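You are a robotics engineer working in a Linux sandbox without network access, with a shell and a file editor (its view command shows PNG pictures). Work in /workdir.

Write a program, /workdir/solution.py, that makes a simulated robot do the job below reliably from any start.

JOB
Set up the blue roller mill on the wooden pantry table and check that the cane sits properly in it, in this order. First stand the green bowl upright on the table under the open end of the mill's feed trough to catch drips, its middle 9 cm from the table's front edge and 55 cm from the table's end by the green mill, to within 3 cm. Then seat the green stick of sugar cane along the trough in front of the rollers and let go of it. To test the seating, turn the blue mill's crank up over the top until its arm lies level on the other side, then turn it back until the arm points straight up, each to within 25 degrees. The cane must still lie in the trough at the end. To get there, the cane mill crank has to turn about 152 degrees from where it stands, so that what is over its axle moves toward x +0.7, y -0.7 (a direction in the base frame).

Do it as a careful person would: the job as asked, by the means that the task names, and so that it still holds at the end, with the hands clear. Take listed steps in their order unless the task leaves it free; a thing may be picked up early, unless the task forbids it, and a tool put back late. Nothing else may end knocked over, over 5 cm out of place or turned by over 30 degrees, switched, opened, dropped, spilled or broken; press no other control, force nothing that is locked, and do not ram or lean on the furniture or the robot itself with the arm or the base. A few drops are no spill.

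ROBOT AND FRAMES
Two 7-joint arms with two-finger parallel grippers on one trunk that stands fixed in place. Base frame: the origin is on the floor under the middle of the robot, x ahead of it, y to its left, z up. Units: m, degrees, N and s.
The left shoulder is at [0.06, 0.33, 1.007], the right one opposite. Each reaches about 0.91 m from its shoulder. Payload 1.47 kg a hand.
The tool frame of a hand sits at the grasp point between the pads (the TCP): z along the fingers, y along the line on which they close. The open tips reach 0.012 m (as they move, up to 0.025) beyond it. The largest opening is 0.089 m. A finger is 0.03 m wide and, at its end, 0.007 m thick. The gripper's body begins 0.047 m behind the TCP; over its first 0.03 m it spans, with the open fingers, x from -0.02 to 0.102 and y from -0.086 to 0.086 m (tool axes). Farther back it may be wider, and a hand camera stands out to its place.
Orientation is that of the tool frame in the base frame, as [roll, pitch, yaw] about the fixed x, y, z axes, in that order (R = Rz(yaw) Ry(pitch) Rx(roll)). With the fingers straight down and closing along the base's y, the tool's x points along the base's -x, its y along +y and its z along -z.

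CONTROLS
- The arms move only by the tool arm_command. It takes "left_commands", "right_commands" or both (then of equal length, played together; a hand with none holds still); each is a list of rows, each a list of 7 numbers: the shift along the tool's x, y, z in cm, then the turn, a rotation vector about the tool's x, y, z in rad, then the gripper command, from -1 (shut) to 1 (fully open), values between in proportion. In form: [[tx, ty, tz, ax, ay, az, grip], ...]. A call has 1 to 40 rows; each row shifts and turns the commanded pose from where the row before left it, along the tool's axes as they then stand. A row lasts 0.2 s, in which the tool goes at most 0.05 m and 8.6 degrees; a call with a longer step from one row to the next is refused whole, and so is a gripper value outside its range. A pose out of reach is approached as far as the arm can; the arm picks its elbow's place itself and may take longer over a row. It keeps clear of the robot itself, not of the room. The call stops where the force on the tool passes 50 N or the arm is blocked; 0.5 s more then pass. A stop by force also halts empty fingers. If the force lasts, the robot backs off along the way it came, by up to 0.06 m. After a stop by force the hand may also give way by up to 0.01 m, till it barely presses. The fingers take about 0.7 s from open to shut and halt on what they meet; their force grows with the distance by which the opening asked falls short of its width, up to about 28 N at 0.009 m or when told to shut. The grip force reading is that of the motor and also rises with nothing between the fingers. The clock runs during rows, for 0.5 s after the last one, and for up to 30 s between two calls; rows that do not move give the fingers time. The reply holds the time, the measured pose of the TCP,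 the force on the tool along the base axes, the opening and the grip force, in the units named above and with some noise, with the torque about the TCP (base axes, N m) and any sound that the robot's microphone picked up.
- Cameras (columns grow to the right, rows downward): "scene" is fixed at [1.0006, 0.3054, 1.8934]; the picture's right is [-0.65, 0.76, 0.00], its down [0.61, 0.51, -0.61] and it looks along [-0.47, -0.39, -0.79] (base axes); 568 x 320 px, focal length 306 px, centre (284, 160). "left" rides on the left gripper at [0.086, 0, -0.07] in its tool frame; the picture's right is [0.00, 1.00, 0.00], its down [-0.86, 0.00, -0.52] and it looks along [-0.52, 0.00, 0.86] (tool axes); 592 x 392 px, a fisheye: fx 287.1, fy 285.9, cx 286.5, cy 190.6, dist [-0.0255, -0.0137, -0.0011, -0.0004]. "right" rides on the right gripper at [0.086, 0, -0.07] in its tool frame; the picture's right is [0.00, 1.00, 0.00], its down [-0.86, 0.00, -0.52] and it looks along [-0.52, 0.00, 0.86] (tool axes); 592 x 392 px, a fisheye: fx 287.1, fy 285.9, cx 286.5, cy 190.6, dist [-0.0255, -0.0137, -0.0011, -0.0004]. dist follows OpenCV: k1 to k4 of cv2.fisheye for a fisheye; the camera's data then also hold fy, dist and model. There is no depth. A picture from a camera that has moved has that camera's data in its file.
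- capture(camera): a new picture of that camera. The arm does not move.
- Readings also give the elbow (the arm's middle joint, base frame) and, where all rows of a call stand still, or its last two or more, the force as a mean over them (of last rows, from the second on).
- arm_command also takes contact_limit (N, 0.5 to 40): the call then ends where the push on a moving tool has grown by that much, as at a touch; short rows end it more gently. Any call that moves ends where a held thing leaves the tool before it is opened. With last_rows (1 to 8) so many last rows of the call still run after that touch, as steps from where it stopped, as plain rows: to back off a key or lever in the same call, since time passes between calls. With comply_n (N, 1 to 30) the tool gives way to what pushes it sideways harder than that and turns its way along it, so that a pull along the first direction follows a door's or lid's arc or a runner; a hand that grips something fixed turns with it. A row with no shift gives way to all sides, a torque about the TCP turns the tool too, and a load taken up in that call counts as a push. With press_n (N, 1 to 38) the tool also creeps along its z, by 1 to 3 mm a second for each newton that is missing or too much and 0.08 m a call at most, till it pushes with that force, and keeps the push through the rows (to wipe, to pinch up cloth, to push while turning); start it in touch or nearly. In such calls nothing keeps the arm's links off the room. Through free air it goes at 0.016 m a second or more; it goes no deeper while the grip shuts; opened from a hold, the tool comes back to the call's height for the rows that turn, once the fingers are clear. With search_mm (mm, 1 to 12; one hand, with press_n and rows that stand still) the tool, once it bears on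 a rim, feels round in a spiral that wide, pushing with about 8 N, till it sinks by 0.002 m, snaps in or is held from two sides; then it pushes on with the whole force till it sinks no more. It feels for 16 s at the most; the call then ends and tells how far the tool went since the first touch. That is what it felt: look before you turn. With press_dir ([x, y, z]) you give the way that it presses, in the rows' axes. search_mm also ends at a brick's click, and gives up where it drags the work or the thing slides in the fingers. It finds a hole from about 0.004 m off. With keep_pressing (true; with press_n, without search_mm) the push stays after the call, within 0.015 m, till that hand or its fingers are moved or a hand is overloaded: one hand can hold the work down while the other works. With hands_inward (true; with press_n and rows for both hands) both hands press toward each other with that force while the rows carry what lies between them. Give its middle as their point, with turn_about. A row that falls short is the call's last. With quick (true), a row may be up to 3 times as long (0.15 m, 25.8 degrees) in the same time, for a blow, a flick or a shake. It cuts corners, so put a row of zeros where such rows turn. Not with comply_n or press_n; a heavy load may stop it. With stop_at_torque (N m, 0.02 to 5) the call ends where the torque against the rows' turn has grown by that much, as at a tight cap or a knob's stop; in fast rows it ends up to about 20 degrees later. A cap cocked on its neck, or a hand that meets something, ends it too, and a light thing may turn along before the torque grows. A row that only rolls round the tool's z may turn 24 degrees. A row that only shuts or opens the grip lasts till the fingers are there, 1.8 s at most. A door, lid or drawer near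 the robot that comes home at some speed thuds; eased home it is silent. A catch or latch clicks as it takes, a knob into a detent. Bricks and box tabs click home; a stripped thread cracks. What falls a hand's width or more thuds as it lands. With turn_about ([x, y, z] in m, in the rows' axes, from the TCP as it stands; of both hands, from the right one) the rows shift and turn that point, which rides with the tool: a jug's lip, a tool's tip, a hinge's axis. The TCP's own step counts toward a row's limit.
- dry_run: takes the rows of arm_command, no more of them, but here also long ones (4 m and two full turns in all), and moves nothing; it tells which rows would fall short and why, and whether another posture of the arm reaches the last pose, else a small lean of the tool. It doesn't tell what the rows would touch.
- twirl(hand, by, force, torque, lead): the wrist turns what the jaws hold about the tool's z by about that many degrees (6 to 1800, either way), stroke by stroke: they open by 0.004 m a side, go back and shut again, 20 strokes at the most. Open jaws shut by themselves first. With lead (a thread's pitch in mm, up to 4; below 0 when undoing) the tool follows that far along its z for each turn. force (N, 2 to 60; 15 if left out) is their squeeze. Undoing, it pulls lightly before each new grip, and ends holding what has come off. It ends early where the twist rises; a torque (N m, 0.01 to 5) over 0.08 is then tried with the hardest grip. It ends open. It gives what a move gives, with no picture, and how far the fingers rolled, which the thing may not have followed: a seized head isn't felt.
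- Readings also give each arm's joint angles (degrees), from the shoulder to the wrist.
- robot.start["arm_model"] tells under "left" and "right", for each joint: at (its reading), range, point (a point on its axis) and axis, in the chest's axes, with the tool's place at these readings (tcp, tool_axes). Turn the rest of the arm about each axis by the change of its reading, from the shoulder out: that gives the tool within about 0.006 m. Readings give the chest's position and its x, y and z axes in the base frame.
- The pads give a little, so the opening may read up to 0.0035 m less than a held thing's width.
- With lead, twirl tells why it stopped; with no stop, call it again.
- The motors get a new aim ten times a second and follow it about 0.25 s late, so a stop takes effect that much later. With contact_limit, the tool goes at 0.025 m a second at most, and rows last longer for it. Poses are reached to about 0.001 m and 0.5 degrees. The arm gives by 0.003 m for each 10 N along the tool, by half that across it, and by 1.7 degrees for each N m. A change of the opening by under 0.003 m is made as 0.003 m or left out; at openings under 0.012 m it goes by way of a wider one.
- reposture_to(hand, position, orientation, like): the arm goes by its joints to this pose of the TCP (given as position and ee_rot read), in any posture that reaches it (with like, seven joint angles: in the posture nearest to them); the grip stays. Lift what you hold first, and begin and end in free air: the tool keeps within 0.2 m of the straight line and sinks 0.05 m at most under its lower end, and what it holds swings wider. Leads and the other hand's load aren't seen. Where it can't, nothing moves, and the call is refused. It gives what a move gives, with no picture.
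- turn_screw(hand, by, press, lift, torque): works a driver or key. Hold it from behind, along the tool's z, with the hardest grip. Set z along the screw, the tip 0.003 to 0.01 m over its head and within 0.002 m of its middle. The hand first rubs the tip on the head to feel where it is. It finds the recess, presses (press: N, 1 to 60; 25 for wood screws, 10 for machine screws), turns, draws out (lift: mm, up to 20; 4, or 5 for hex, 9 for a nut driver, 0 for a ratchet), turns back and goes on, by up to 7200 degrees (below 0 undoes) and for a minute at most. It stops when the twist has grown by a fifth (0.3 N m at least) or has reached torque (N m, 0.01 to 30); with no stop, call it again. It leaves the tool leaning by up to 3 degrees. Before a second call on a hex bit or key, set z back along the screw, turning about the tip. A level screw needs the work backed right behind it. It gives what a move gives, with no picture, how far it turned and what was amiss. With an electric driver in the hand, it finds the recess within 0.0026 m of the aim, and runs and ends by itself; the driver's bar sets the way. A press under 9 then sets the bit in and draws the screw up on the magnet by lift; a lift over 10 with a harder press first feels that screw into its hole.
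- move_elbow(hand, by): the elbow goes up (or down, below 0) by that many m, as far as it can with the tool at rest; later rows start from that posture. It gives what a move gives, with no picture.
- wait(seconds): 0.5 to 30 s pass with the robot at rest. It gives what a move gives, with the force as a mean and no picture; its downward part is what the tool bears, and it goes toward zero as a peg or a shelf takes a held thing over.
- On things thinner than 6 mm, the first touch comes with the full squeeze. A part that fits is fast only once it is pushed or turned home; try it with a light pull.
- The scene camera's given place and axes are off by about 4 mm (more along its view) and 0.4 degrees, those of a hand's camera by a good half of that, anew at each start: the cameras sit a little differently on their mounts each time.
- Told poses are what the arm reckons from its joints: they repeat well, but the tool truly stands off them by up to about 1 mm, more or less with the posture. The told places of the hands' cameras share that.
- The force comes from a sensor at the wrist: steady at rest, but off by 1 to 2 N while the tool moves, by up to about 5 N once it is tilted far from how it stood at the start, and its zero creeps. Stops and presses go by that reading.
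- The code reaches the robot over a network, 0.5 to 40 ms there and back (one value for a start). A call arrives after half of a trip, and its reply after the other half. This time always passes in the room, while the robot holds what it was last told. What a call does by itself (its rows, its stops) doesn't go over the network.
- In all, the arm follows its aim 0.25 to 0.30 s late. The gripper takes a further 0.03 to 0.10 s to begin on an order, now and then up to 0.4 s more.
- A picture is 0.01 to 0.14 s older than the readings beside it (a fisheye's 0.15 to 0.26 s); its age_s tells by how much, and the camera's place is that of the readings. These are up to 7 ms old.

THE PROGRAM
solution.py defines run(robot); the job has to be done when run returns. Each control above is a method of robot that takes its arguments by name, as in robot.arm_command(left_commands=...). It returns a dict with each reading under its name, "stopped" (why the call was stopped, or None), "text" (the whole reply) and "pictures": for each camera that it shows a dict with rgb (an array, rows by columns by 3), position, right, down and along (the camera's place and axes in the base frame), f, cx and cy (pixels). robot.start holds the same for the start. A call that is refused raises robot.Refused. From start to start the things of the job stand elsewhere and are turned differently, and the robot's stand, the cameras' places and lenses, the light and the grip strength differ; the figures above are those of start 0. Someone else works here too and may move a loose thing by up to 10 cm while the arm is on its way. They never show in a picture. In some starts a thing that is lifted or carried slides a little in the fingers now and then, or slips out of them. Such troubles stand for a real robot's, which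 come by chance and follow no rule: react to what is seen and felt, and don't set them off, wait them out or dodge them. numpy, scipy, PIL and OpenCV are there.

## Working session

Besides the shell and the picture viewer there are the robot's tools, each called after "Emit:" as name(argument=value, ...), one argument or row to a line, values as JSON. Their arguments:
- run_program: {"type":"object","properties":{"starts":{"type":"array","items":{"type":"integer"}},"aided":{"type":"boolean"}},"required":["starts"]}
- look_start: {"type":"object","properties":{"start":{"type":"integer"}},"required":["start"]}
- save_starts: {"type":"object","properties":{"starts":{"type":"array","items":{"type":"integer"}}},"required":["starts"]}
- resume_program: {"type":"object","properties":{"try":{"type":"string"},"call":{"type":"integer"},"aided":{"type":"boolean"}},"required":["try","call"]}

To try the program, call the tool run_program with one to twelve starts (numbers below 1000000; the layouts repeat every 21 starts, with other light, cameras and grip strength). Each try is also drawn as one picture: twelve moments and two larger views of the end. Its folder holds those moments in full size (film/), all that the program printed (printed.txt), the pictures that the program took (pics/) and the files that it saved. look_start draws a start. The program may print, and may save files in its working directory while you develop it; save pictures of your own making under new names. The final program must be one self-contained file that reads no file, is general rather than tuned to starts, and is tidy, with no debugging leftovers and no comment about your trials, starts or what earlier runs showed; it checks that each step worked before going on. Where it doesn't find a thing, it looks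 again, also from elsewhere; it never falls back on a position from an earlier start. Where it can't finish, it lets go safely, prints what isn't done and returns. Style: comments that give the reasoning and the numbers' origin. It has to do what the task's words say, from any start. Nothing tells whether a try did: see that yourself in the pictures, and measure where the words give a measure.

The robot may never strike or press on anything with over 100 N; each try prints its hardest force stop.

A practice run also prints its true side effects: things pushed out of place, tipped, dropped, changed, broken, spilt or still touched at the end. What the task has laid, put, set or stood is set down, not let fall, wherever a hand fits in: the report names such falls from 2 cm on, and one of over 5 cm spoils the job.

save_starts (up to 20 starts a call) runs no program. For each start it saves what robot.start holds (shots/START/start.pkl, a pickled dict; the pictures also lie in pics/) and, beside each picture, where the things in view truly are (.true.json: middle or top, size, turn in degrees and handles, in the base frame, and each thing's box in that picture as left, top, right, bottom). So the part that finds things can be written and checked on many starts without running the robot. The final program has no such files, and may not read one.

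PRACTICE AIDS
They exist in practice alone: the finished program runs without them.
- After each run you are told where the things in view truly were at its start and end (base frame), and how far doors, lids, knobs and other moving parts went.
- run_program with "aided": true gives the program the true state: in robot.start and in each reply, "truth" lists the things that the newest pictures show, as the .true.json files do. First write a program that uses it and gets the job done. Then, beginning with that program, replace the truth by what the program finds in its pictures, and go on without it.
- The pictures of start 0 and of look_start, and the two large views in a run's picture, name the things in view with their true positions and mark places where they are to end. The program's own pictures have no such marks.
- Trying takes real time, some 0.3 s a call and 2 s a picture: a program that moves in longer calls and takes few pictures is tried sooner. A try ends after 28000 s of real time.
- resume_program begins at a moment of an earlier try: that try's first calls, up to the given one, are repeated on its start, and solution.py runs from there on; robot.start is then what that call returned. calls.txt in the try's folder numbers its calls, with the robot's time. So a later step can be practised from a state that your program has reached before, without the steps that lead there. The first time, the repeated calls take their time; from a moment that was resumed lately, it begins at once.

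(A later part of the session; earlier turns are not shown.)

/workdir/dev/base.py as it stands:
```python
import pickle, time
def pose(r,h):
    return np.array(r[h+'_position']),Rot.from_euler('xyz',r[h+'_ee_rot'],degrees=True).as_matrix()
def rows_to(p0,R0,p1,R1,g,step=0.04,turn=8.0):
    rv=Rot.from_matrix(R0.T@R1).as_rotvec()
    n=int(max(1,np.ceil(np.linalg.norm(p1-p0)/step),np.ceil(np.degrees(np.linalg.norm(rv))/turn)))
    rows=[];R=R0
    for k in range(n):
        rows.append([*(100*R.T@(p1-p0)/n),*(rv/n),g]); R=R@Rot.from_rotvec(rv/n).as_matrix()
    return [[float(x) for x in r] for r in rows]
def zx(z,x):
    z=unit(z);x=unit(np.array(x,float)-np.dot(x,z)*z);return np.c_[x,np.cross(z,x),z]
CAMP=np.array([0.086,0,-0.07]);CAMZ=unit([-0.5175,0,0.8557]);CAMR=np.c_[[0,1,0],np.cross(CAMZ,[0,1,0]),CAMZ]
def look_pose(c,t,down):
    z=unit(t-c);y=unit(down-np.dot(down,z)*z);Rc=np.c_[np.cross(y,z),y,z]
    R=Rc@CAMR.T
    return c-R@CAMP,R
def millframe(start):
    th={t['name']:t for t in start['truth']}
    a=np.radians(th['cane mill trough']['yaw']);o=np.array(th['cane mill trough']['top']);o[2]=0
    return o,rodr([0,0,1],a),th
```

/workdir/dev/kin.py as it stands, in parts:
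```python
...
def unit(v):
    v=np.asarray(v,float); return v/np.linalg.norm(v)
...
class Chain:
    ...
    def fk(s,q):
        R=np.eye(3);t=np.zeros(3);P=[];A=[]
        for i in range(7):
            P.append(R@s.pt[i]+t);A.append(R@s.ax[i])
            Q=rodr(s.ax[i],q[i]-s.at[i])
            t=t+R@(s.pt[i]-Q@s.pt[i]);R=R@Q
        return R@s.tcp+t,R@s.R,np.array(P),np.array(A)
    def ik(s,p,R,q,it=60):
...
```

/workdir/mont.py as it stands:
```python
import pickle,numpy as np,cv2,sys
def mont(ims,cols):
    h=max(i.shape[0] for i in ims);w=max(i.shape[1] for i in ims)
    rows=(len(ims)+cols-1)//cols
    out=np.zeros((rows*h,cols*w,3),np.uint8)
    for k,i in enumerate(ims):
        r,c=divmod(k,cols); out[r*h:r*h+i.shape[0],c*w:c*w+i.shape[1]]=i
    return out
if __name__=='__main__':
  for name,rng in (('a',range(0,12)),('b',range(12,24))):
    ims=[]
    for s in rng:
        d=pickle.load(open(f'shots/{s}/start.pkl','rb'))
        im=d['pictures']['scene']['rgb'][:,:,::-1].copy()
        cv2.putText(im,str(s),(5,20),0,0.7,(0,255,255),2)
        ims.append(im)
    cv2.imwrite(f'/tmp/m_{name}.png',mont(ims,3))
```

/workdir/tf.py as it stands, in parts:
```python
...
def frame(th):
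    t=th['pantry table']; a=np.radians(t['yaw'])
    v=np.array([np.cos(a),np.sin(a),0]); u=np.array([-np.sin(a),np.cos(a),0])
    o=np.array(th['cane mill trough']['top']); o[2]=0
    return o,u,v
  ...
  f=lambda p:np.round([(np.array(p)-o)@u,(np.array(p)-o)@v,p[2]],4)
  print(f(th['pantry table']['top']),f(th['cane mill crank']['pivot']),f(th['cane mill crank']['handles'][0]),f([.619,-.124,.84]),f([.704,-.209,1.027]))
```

View /tmp/z.png

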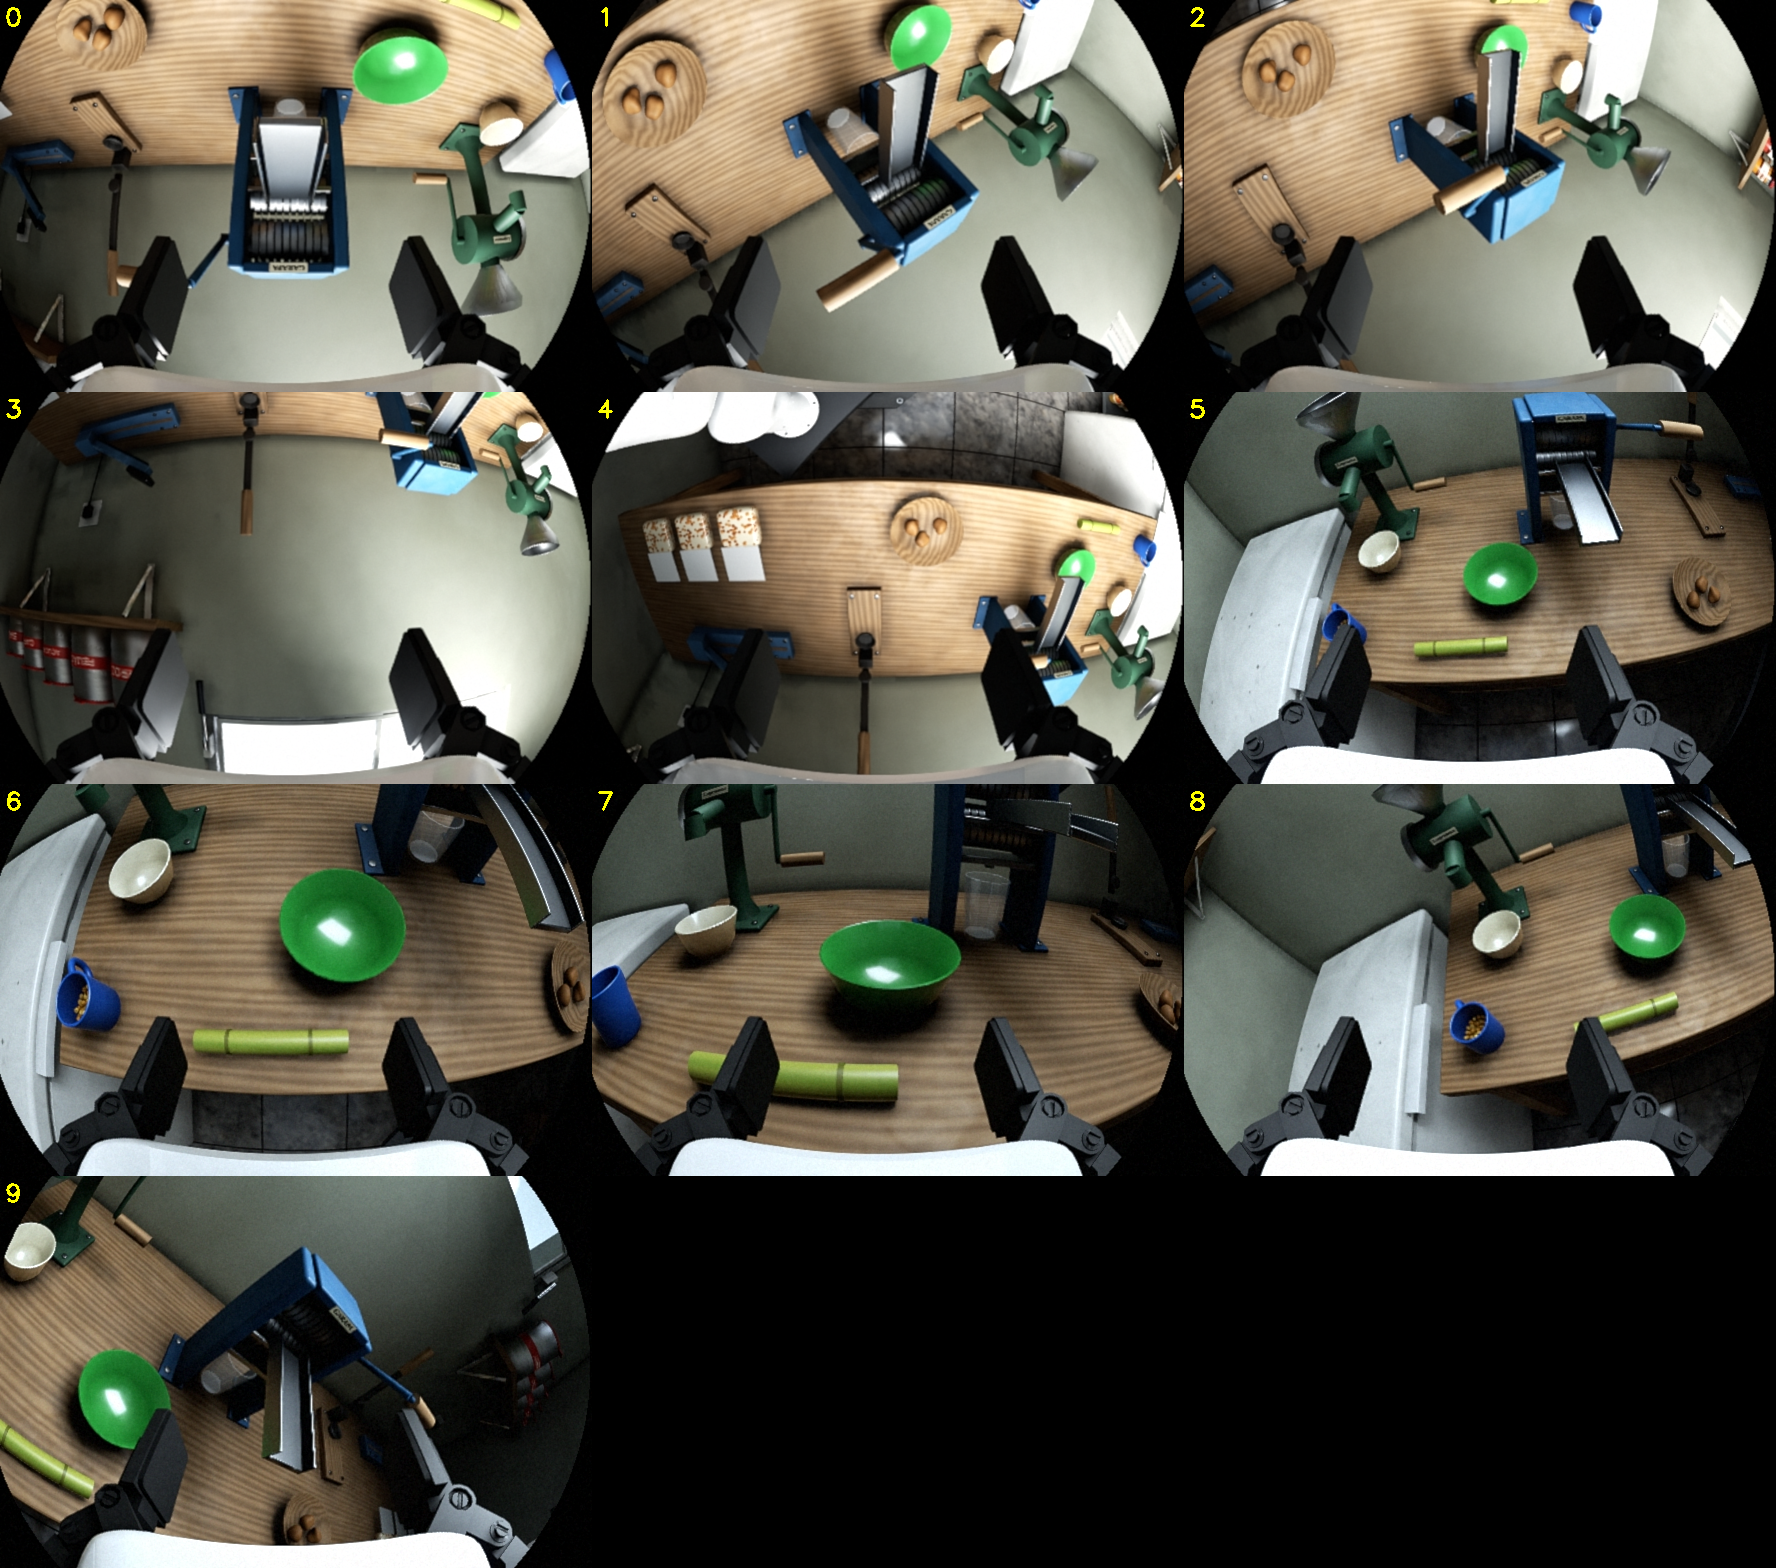

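```bash
cd /workdir; cat > dev/cam.py <<'E'
import numpy as np,cv2,pickle,json,sys
sys.path.insert(0,'/workdir')
from mont import mont
def project(c,P):
    d=np.asarray(P,float)-c['position']
    x,y,z=d@c['right'],d@c['down'],d@c['along']
    if c.get('model')=='fisheye':
        r=np.hypot(x,y)+1e-12;t=np.arctan2(r,z);k=c['dist']
        t=np.minimum(t,1.45)
        td=t*(1+k[0]*t**2+k[1]*t**4+k[2]*t**6+k[3]*t**8)
        return np.stack([c['cx']+c['f']*td*x/r,c['cy']+c['fy']*td*y/r],-1)
    z=np.maximum(z,1e-3)
    return np.stack([c['cx']+c['f']*x/z,c['cy']+c['f']*y/z],-1)
def ray(c,uv):
    uv=np.asarray(uv,float)
    x=(uv[...,0]-c['cx'])/c['f'];y=(uv[...,1]-c['cy'])/c.get('fy',c['f'])
    if c.get('model')=='fisheye':
        td=np.hypot(x,y)+1e-12;t=td.copy();k=c['dist']
        for _ in range(12): t=td/(1+k[0]*t**2+k[1]*t**4+k[2]*t**6+k[3]*t**8)
        x,y,z=x/td*np.sin(t),y/td*np.sin(t),np.cos(t)
    else: z=np.ones_like(x)
    d=x[...,None]*c['right']+y[...,None]*c['down']+z[...,None]*c['along']
    return d/np.linalg.norm(d,axis=-1,keepdims=True)
def frame_of(things):
    th={t['name']:t for t in things}
    a=np.radians(th['cane mill trough']['yaw']);M=np.array([[np.cos(a),-np.sin(a),0],[np.sin(a),np.cos(a),0],[0,0,1]])
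    est=[np.array(th['cane mill trough']['top'])]
    if 'pantry table' in th: est.append(np.array(th['pantry table']['top'])-M@[.085,-.28,0])
    if 'cane mill crank' in th: est.append(np.array(th['cane mill crank']['pivot'])-M@[.125,-.0765,0])
    o=np.mean(est,0);o[2]=0
    return o,M
def tomill(c,o,M):
    c=dict(c);c['position']=M.T@(c['position']-o)
    for k in('right','down','along'): c[k]=M.T@c[k]
    return c
def rect(c,org,a,b,ra,rb,res,grid=0.02,gamma=0.7):
    A=np.arange(ra[0],ra[1],res*np.sign(ra[1]-ra[0]));B=np.arange(rb[0],rb[1],res*np.sign(rb[1]-rb[0]))
    P=np.array(org,float)+A[None,:,None]*np.array(a)+B[:,None,None]*np.array(b)
    uv=project(c,P).astype(np.float32)
    im=cv2.remap(c['rgb'][:,:,::-1].copy(),uv[...,0],uv[...,1],cv2.INTER_CUBIC)
    im=(255*(im/255.)**gamma).astype(np.uint8)
    for g in np.arange(np.ceil(min(ra)/grid),max(ra)/grid)*grid:
        x=int(round(abs(g-ra[0])/res)); im[::4,min(x,im.shape[1]-1)]=(0,0,255); cv2.putText(im,'%d'%round(g*100),(x-6,10),0,.35,(0,255,255))
    for g in np.arange(np.ceil(min(rb)/grid),max(rb)/grid)*grid:
        y=int(round(abs(g-rb[0])/res)); im[min(y,im.shape[0]-1),::4]=(0,0,255); cv2.putText(im,'%d'%round(g*100),(0,y+3),0,.35,(0,255,255))
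    return im
E
cat > /tmp/a.py <<'E'
import sys;sys.path.insert(0,'/workdir/dev')
from cam import *
S=pickle.load(open('/workdir/runs/003_start0/shots.pkl','rb'))
o,M=frame_of(S[0]['truth']);print(o)
C=[tomill(list(s['pictures'].values())[0],o,M) for s in S]
ims=[rect(C[k],(0,0,.84),(0,1,0),(1,0,0),(.65,-.6),(.42,-.28),.0014,.05) for k in (4,5,8,0)]
cv2.imwrite('/tmp/z.png',mont(ims,2))
E
python3 /tmp/a.py
```

```text
[ 0.69386371 -0.19847467  0.        ]
```

View /tmp/z.png

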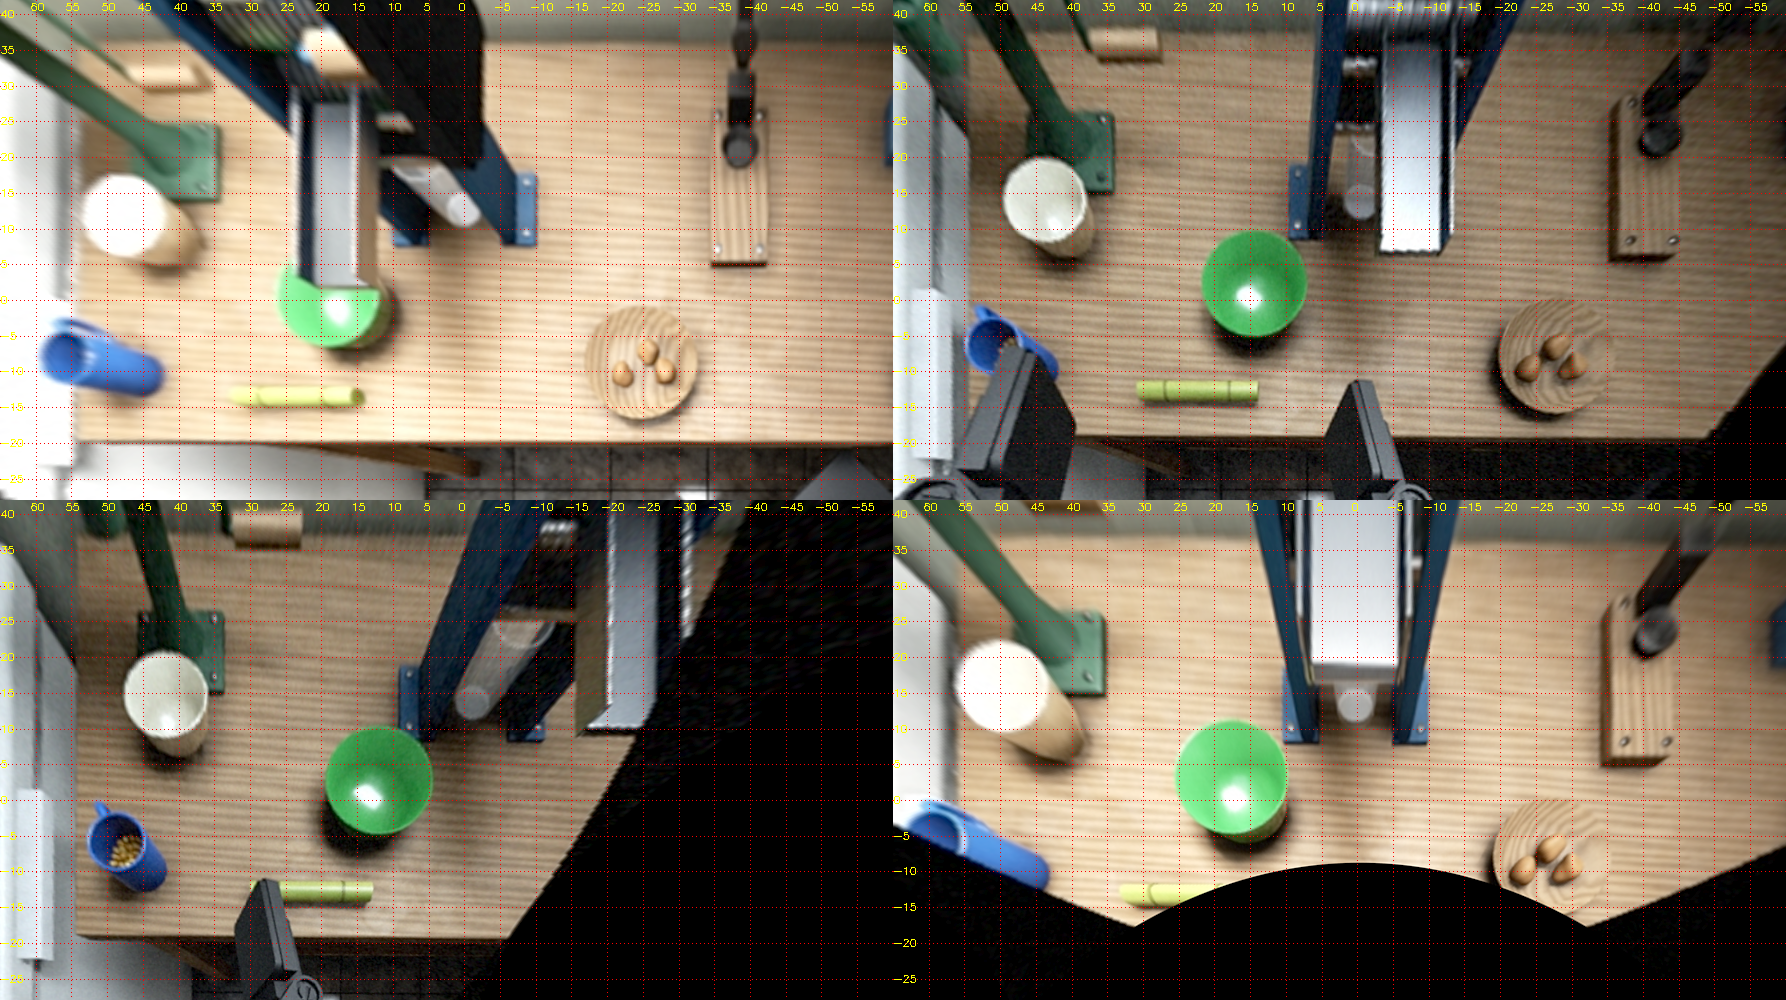

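```bash
cd /workdir; cat > /tmp/a.py <<'E'
import sys;sys.path.insert(0,'/workdir/dev')
from cam import *
S=pickle.load(open('/workdir/runs/003_start0/shots.pkl','rb'))
o,M=frame_of(S[0]['truth']);print(o)
C=[tomill(list(s['pictures'].values())[0],o,M) for s in S]
ims=[rect(C[k],(0,0,1.047),(0,1,0),(1,0,0),(.09,-.09),(.12,-.12),.0005,.01) for k in (0,2,5,9,1)]
ims+=[rect(C[k],(0,0,1.027),(0,1,0),(1,0,0),(.09,-.09),(.12,-.12),.0005,.01) for k in (0,2,5,9,1)]
ims+=[rect(C[k],(.08,0,0),(0,1,0),(0,0,1),(.09,-.09),(1.18,.94),.0005,.01) for k in (0,2,5,9,1)]
cv2.imwrite('/tmp/z.png',mont(ims,5))
E
python3 /tmp/a.py
```

```text
[ 0.69386371 -0.19847467  0.        ]
```

View /tmp/z.png

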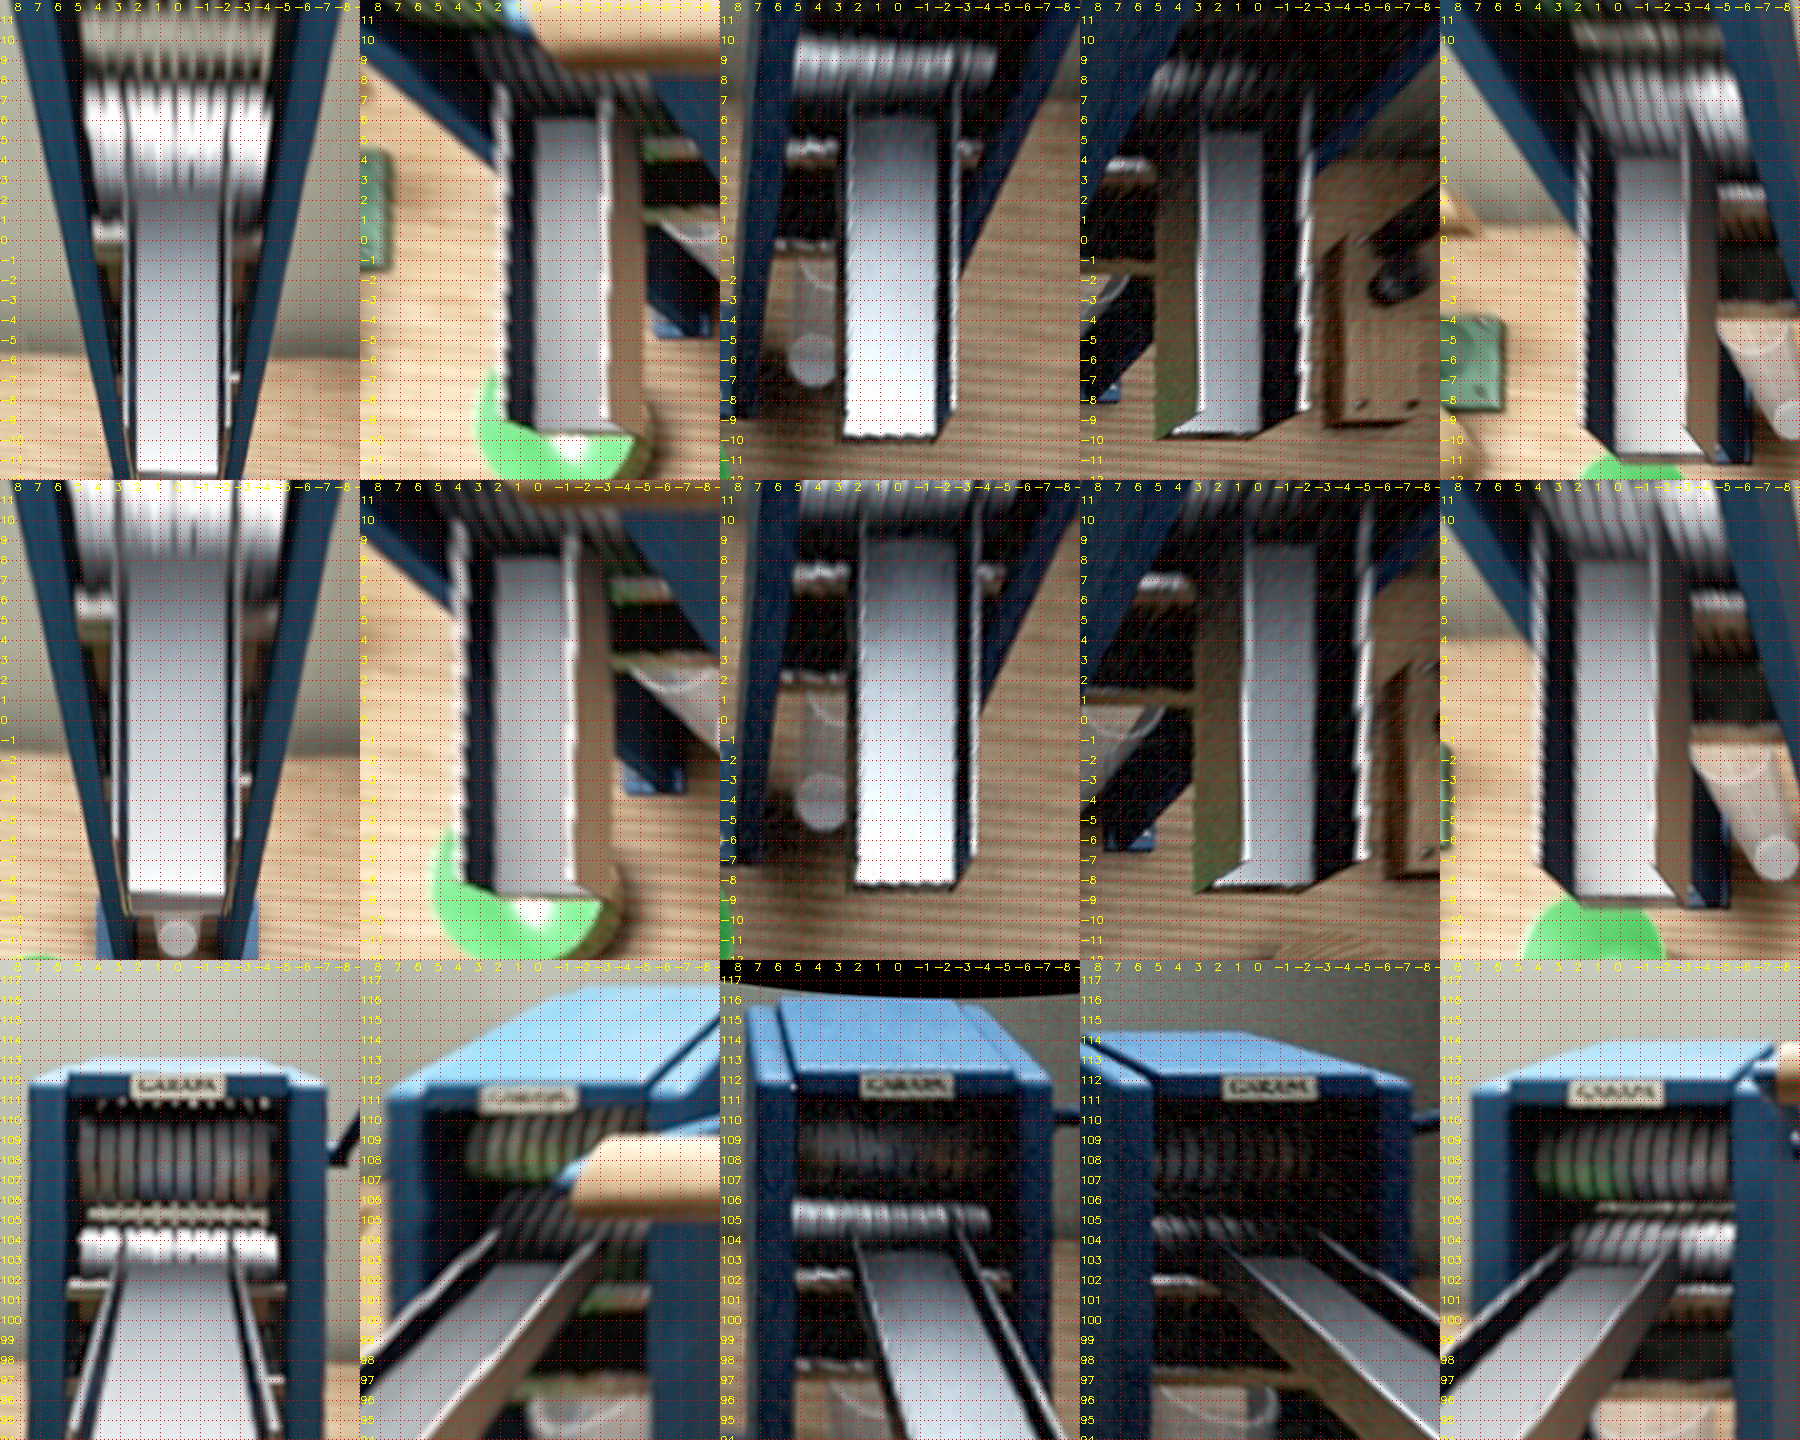

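```bash
cd /workdir; cat > /tmp/a.py <<'E'
import sys;sys.path.insert(0,'/workdir/dev')
from cam import *
S=pickle.load(open('/workdir/runs/003_start0/shots.pkl','rb'))
o,M=frame_of(S[0]['truth']);print(o)
C=[tomill(list(s['pictures'].values())[0],o,M) for s in S]
a=np.radians(28);e=np.array([-np.cos(a),0,np.sin(a)])
ims=[rect(C[k],(0.125,0,1.074),(0,1,0),e,(-.05,-.21),(.19,-.03),.0005,.01) for k in (2,3,5,9,4)]
# handle: plane through its axis facing the camera
h=np.array([.125,0,1.074])+.15*e
for k in (2,3,5,1,4):
    d=C[k]['position']-h;d[1]=0;n=np.cross(d/np.linalg.norm(d),[0,1,0])
    ims.append(rect(C[k],h,(0,1,0),n,(-.05,-.21),(.04,-.04),.0005,.01))
im1=np.vstack([np.hstack(ims[:5]),np.hstack(ims[5:])])
# bowl: vertical plane through its axis
b=M.T@(np.array([.78,-.084,0])-o)
ims=[]
c=C[7];d=b-c['position'];d[2]=0;d/=np.linalg.norm(d)
def draw(c,curves,box,k=4):
    im=c['rgb'][box[1]:box[3],box[0]:box[2],::-1]
    im=cv2.resize((255*(im/255.)**.6).astype(np.uint8),None,fx=k,fy=k,interpolation=cv2.INTER_CUBIC)
    for P in curves:
        uv=(project(c,P)-box[:2]+.5)*k-.5
        for p in uv: cv2.circle(im,tuple(np.round(p).astype(int)),0,(0,0,255),-1)
    return im
t=np.linspace(0,2*np.pi,150)
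cur=[b+np.c_[r*np.cos(t),r*np.sin(t),0*t+z] for r,z in((.065,.896),(.058,.876),(.047,.858),(.028,.84))]
ims=[draw(C[7],cur,(210,120,390,250)),draw(C[6],cur,(250,75,430,205))]
im2=np.hstack(ims)
cv2.imwrite('/tmp/z.png',mont([im1,im2],1)[:im1.shape[0]+im2.shape[0]])
E
python3 /tmp/a.py
```

```text
[ 0.69386371 -0.19847467  0.        ]
```

View /tmp/z.png

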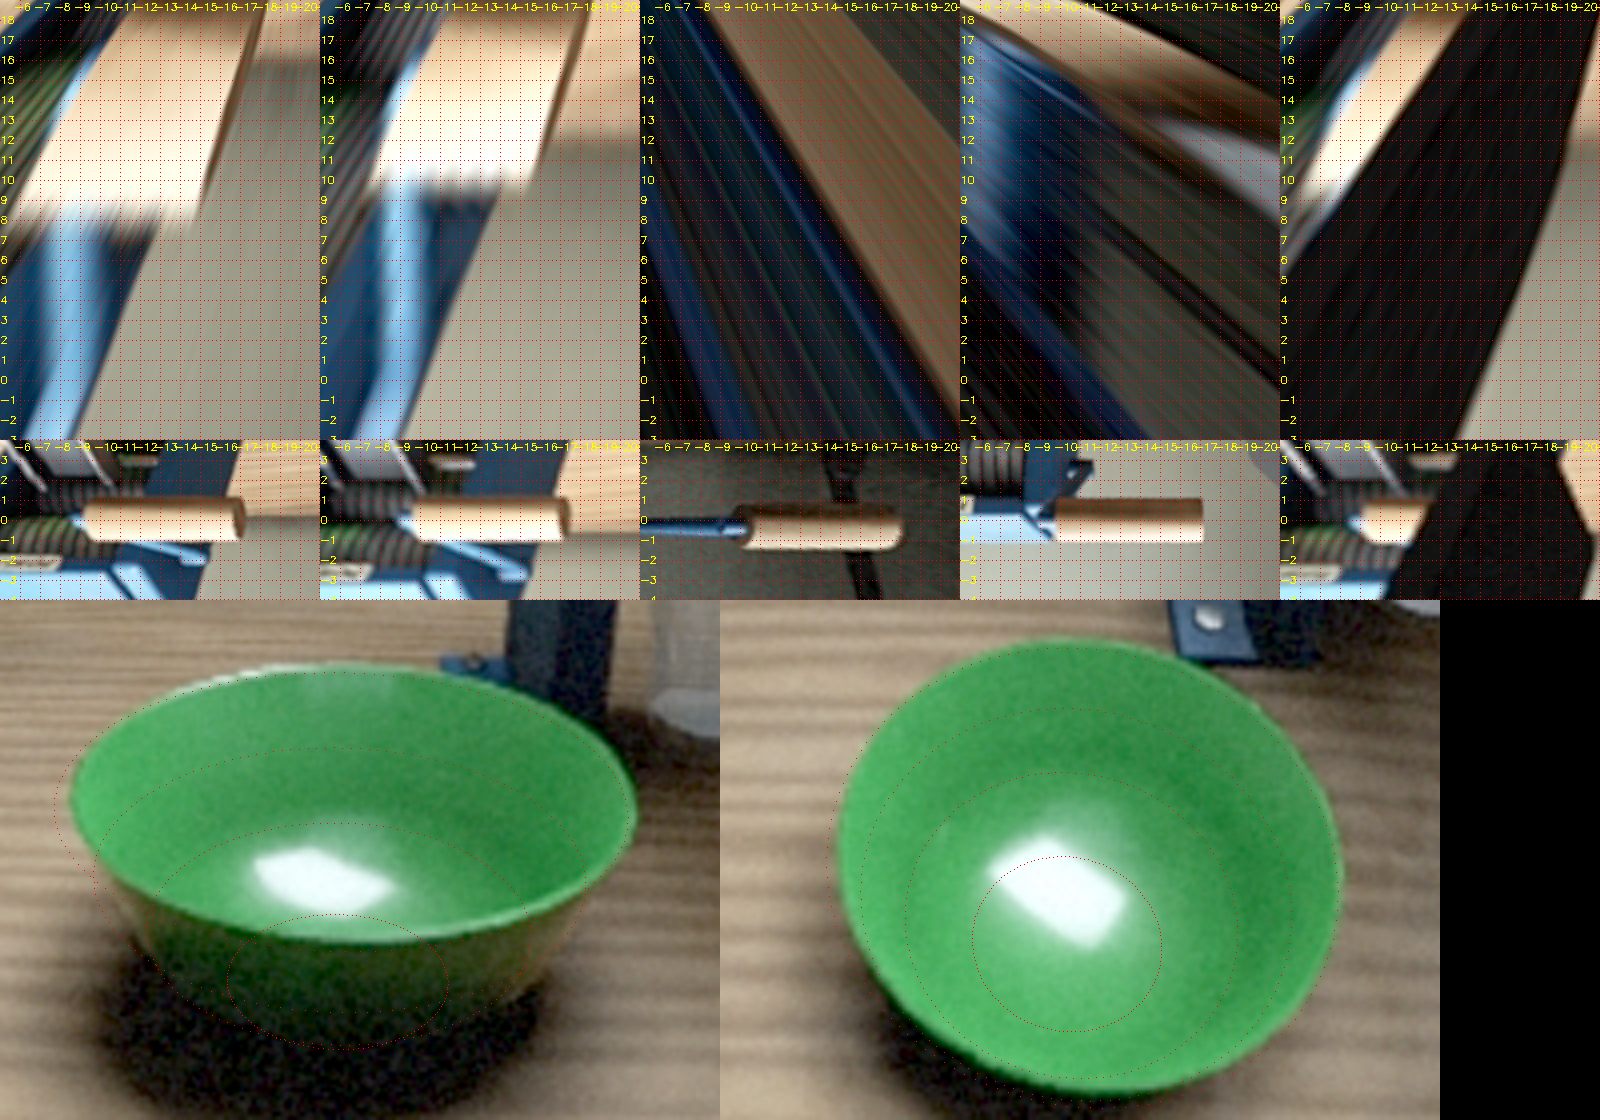

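```bash
cd /workdir; cat > /tmp/a.py <<'E'
import sys;sys.path.insert(0,'/workdir/dev')
from cam import *
from kin import *
ims=[]
def spheres(ch,q):
    p,R,P,A=ch.fk(q)
    sh,el,wr,fl=P[1],P[3],P[5],P[6]
    ax5=unit(A[4]*np.sign(A[4]@(wr-el)))
    out=[(sh,.06),(el,.06),(el+.07*A[3],.05),(el-.07*A[3],.05),(wr,.05),(wr+.06*A[5],.04),(wr-.06*A[5],.04)]
    out+=[(sh+(P[2]-sh)*t,.05) for t in(.3,.6)]
    out+=[(wr-ax5*t,.045) for t in(.08,.16,.24,.32)]
    out+=[(p-R[:,2]*t,.042) for t in(.11,.16,.21,.26)]
    out+=[(p+R@[.086,0,-.07],.02),(p,.005)]
    return out
for s,box in ((1,(330,0,568,320)),(3,(290,0,568,320)),(6,(230,0,568,250)),(10,(200,0,568,200)),(14,(180,0,568,230)),(13,(240,0,568,240))):
    d=pickle.load(open(f'/workdir/shots/{s}/start.pkl','rb'))
    c=d['pictures']['scene'];k=2
    im=cv2.resize(c['rgb'][:,:,::-1],None,fx=k,fy=k,interpolation=cv2.INTER_CUBIC)
    for h in('left','right'):
        ch=Chain(d,h)
        for j,(p,r) in enumerate(spheres(ch,np.radians(d[h+'_joint angles']))):
            uv=project(c,p)*k;z=(p-c['position'])@c['along']
            cv2.circle(im,tuple(uv.astype(int)),int(k*c['f']*r/z),(255,0,0) if j in(2,5) else (0,160,0) if j in (3,6) else (0,0,255),1)
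    ims.append(im[box[1]*k:box[3]*k,box[0]*k:box[2]*k])
cv2.imwrite('/tmp/z.png',np.vstack([mont(ims[:2]+[ims[5]],3)[:,:2000][:,:1968],mont(ims[2:5],3)[:,:1968]]))
E
python3 /tmp/a.py
```

```text
(no output)
```

View /tmp/z.png

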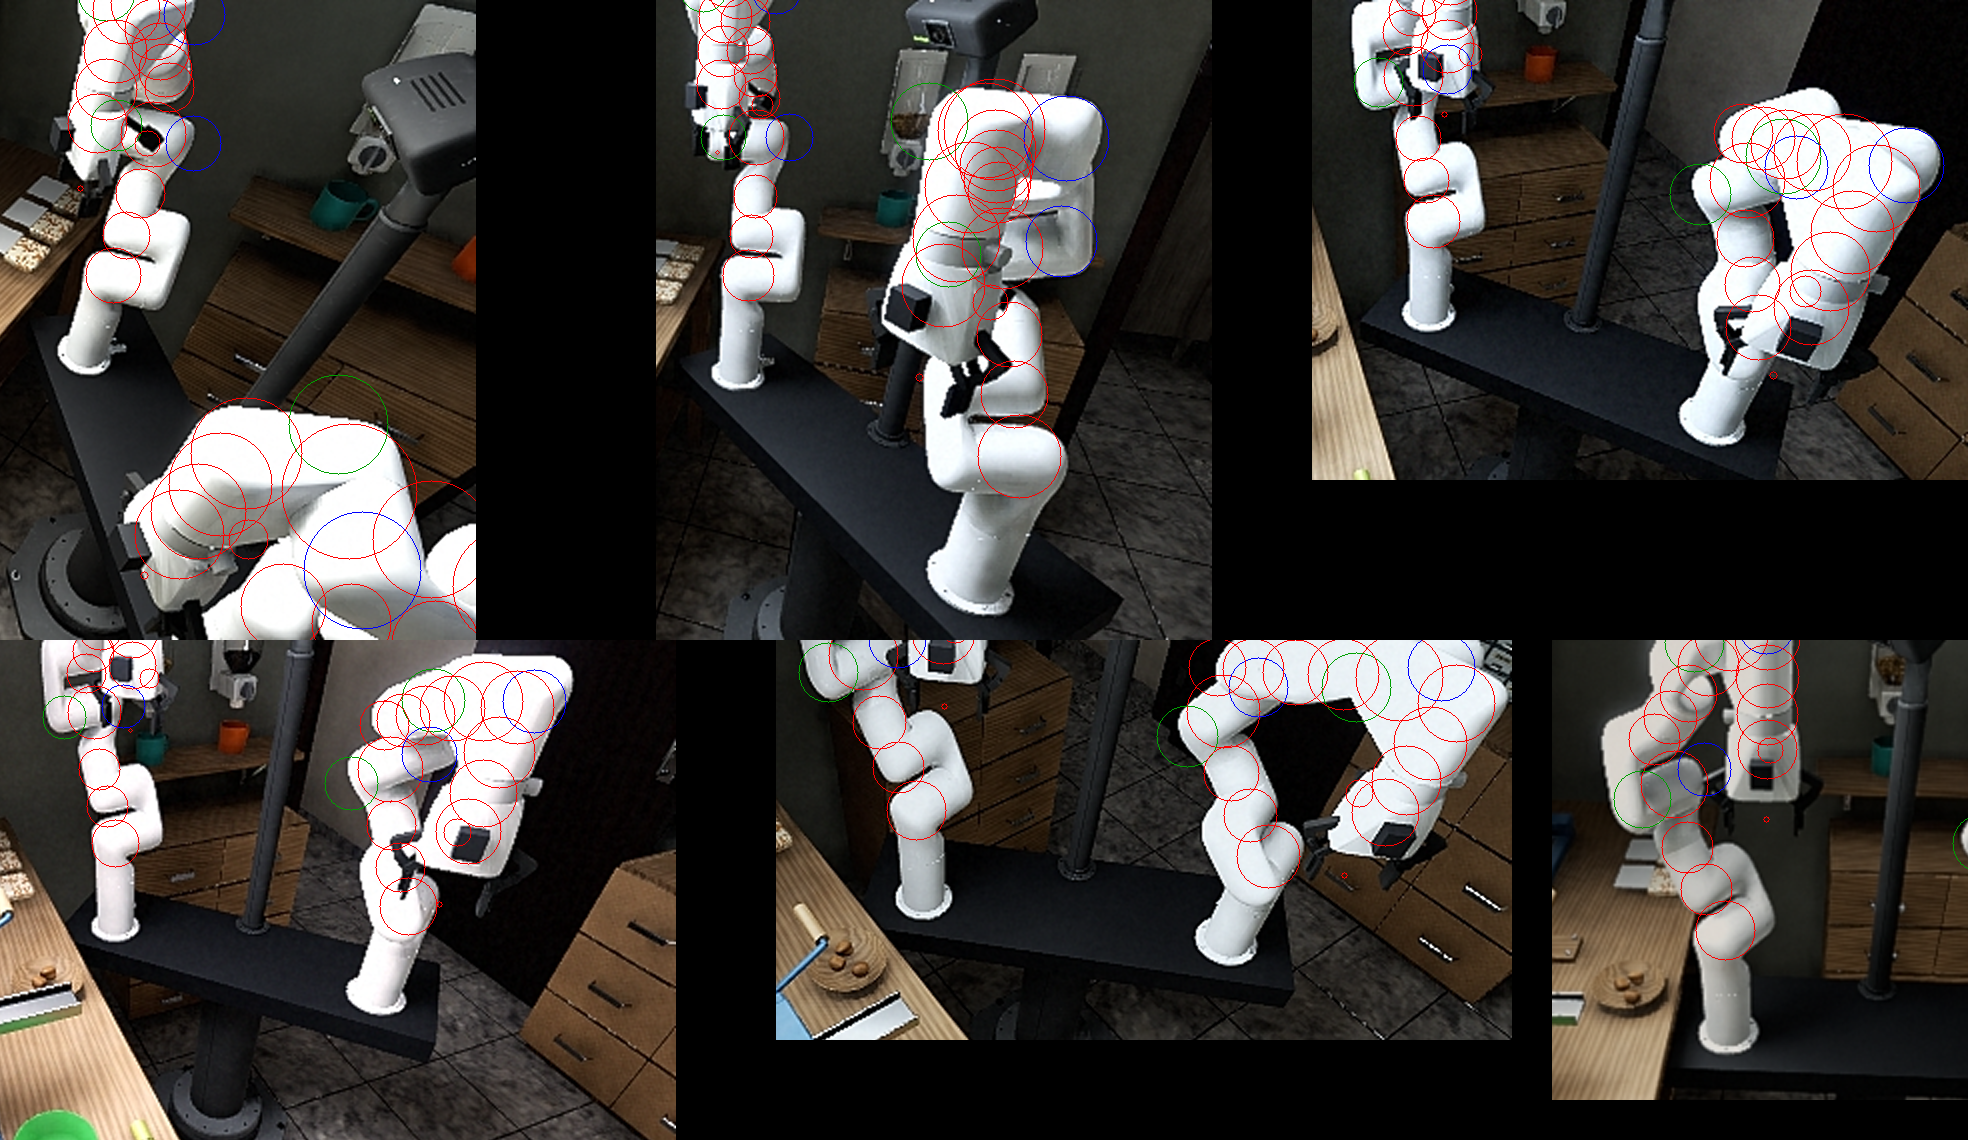

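```bash
cd /workdir; cat > dev/ex2.py <<'E'
def repo(robot,last,h,p,R):
    ch=Chain(robot.start,h);q0=np.radians(last[h+'_joint angles']);best=None
    rng=np.random.default_rng(0)
    for k in range(40):
        seed=q0 if k==0 else np.clip(q0+rng.normal(0,.4,7)*[1,1,1,1,3,1,6],ch.lim[:,0],ch.lim[:,1])
        q,ok=ch.ik(p,R,seed)
        if ok:
            cost=np.sum(((q-q0)*[1,1,1,1,1,1,.3])**2)-5*ch.fk(q)[2][3][2]
            if best is None or cost<best[0]: best=(cost,q)
    if best is None: print('no ik',p);return last
    return robot.reposture_to(hand=h,position=p.tolist(),orientation=Rot.from_matrix(R).as_euler('xyz',degrees=True).tolist(),like=np.degrees(best[1]).tolist())
def run(robot):
    last=robot.start;shots=[]
    p,R=look_pose(np.array([0.36,-0.12,1.2]),np.array([0.36,0.3,1.2]),np.array([0,0,1.]))
    last=repo(robot,last,'right',p,R)
    for x in ((-1,0,0),(0,-1,0),(0,1,0)):
        last=repo(robot,last,'left',np.array([0.36,0.28,1.18]),zx((0,0,-1),x))
        for g in (1,0,-.35,-1) if x[1]==1 else (1,):
            last=robot.arm_command(left_commands=[[0,0,0,0,0,0,g]]*3)
            print(g,last['left_gripper_width'],last['left_finger_force'],last['clock'],list(last.get('pictures',{})))
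            r=robot.capture(camera='right');shots.append((last,r))
        last=robot.arm_command(left_commands=[[0,0,0,0,0,0,1]]*3)
    print(last['text'])
    pickle.dump(shots,open('shots.pkl','wb'))
E
cat dev/kin.py dev/base.py dev/ex2.py > solution.py
```

```text
(no output)
```

Emit:
run_program(
  starts=[16],
  aided=true,
)

```text
start 16: the program ran to its end; ended at 31 s after 19 calls; force stops 0; side effects: none; picture: runs/004_start16/film.png
truly, at the start (base frame, m): bowl middle [0.781, -0.091, 0.868], turned 120.0 degrees; pantry table top [0.52, -0.492, 0.84], turned -45.0 degrees; piece of sugar cane middle [0.717, 0.019, 0.853], turned -135.0 degrees; cane mill trough top [0.658, -0.234, 1.027], turned -45.0 degrees; cane mill crank middle [0.592, -0.334, 1.128], turned to 118.0 degrees (shut 0.0, open 360.0)
truly, at the end (base frame, m): bowl middle [0.781, -0.091, 0.868], turned 120.0 degrees; pantry table top [0.52, -0.492, 0.84], turned -45.0 degrees; piece of sugar cane middle [0.717, 0.019, 0.853], turned -135.0 degrees; cane mill trough top [0.658, -0.234, 1.027], turned -45.0 degrees; cane mill crank middle [0.592, -0.334, 1.128], turned to 118.0 degrees (shut 0.0, open 360.0)
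truly, parts that move: cane mill crank turns from 0 (shut) to 360 (open) degrees: 118 at the start, 118 to 118 on the way, 118 at the end
1 0.089 0.0 8.5 []
1 0.089 0.1 17.1 []
1 0.089 0.0 24.4 []
0 0.0445 0.0 26.1 []
-0.35 0.0285 0.0 27.5 []
-1 0.0 22.7 28.9 []
clock: 30.8
left_position: [0.3597, 0.2804, 1.1797]
left_ee_rot: [-179.9, 0.0, 89.8]
left_wrist_force: [-0.1, 0.1, 0.0]
left_mean force: [-0.08, 0.09, -0.01]
left_moment: [-0.02, -0.02, 0.0]
left_gripper_width: 0.089
left_finger_force: 0.1
left_joint angles: [-25.8, -32.2, 21.6, 108.1, 11.5, 102.1, 85.0]
left_elbow: [-0.0351, 0.2628, 1.2809]
right_position: [0.36, -0.0156, 1.2376]
right_ee_rot: [179.9, 58.7, -90.2]
right_wrist_force: [0.0, -0.2, 0.0]
right_mean force: [-0.03, -0.16, 0.04]
right_moment: [0.0, -0.01, 0.01]
right_gripper_width: 0.089
right_finger_force: 0.0
right_joint angles: [38.9, -30.7, -10.4, 122.5, 50.4, 63.3, 104.9]
right_elbow: [-0.016, -0.403, 1.285]
left joints allow a turn about the tool's z of: [360.0, -150.0]
chest position: [0.0, -0.0001, 1.007]
chest axes: [[1.0, 0.0, 0.0], [0.0, 1.0, 0.0], [0.0, 0.0, 1.0]]
```

```bash
cd /workdir; cat > /tmp/a.py <<'E'
import sys;sys.path.insert(0,'/workdir/dev')
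from cam import *
from scipy.spatial.transform import Rotation as Rot
S=pickle.load(open('/workdir/runs/004_start16/shots.pkl','rb'))
ims=[]
for k,(l,r) in enumerate(S):
    c=r['pictures']['right'];p=np.array(l['left_position']);R=Rot.from_euler('xyz',l['left_ee_rot'],degrees=True).as_matrix()
    a=R[:,0] if k==0 else R[:,1]
    ims.append(rect(c,p,a,R[:,2],(-.13,.13),(-.30,.04),.0005,.01))
cv2.imwrite('/tmp/z.png',mont(ims,3))
E
python3 /tmp/a.py
```

```text
(no output)
```

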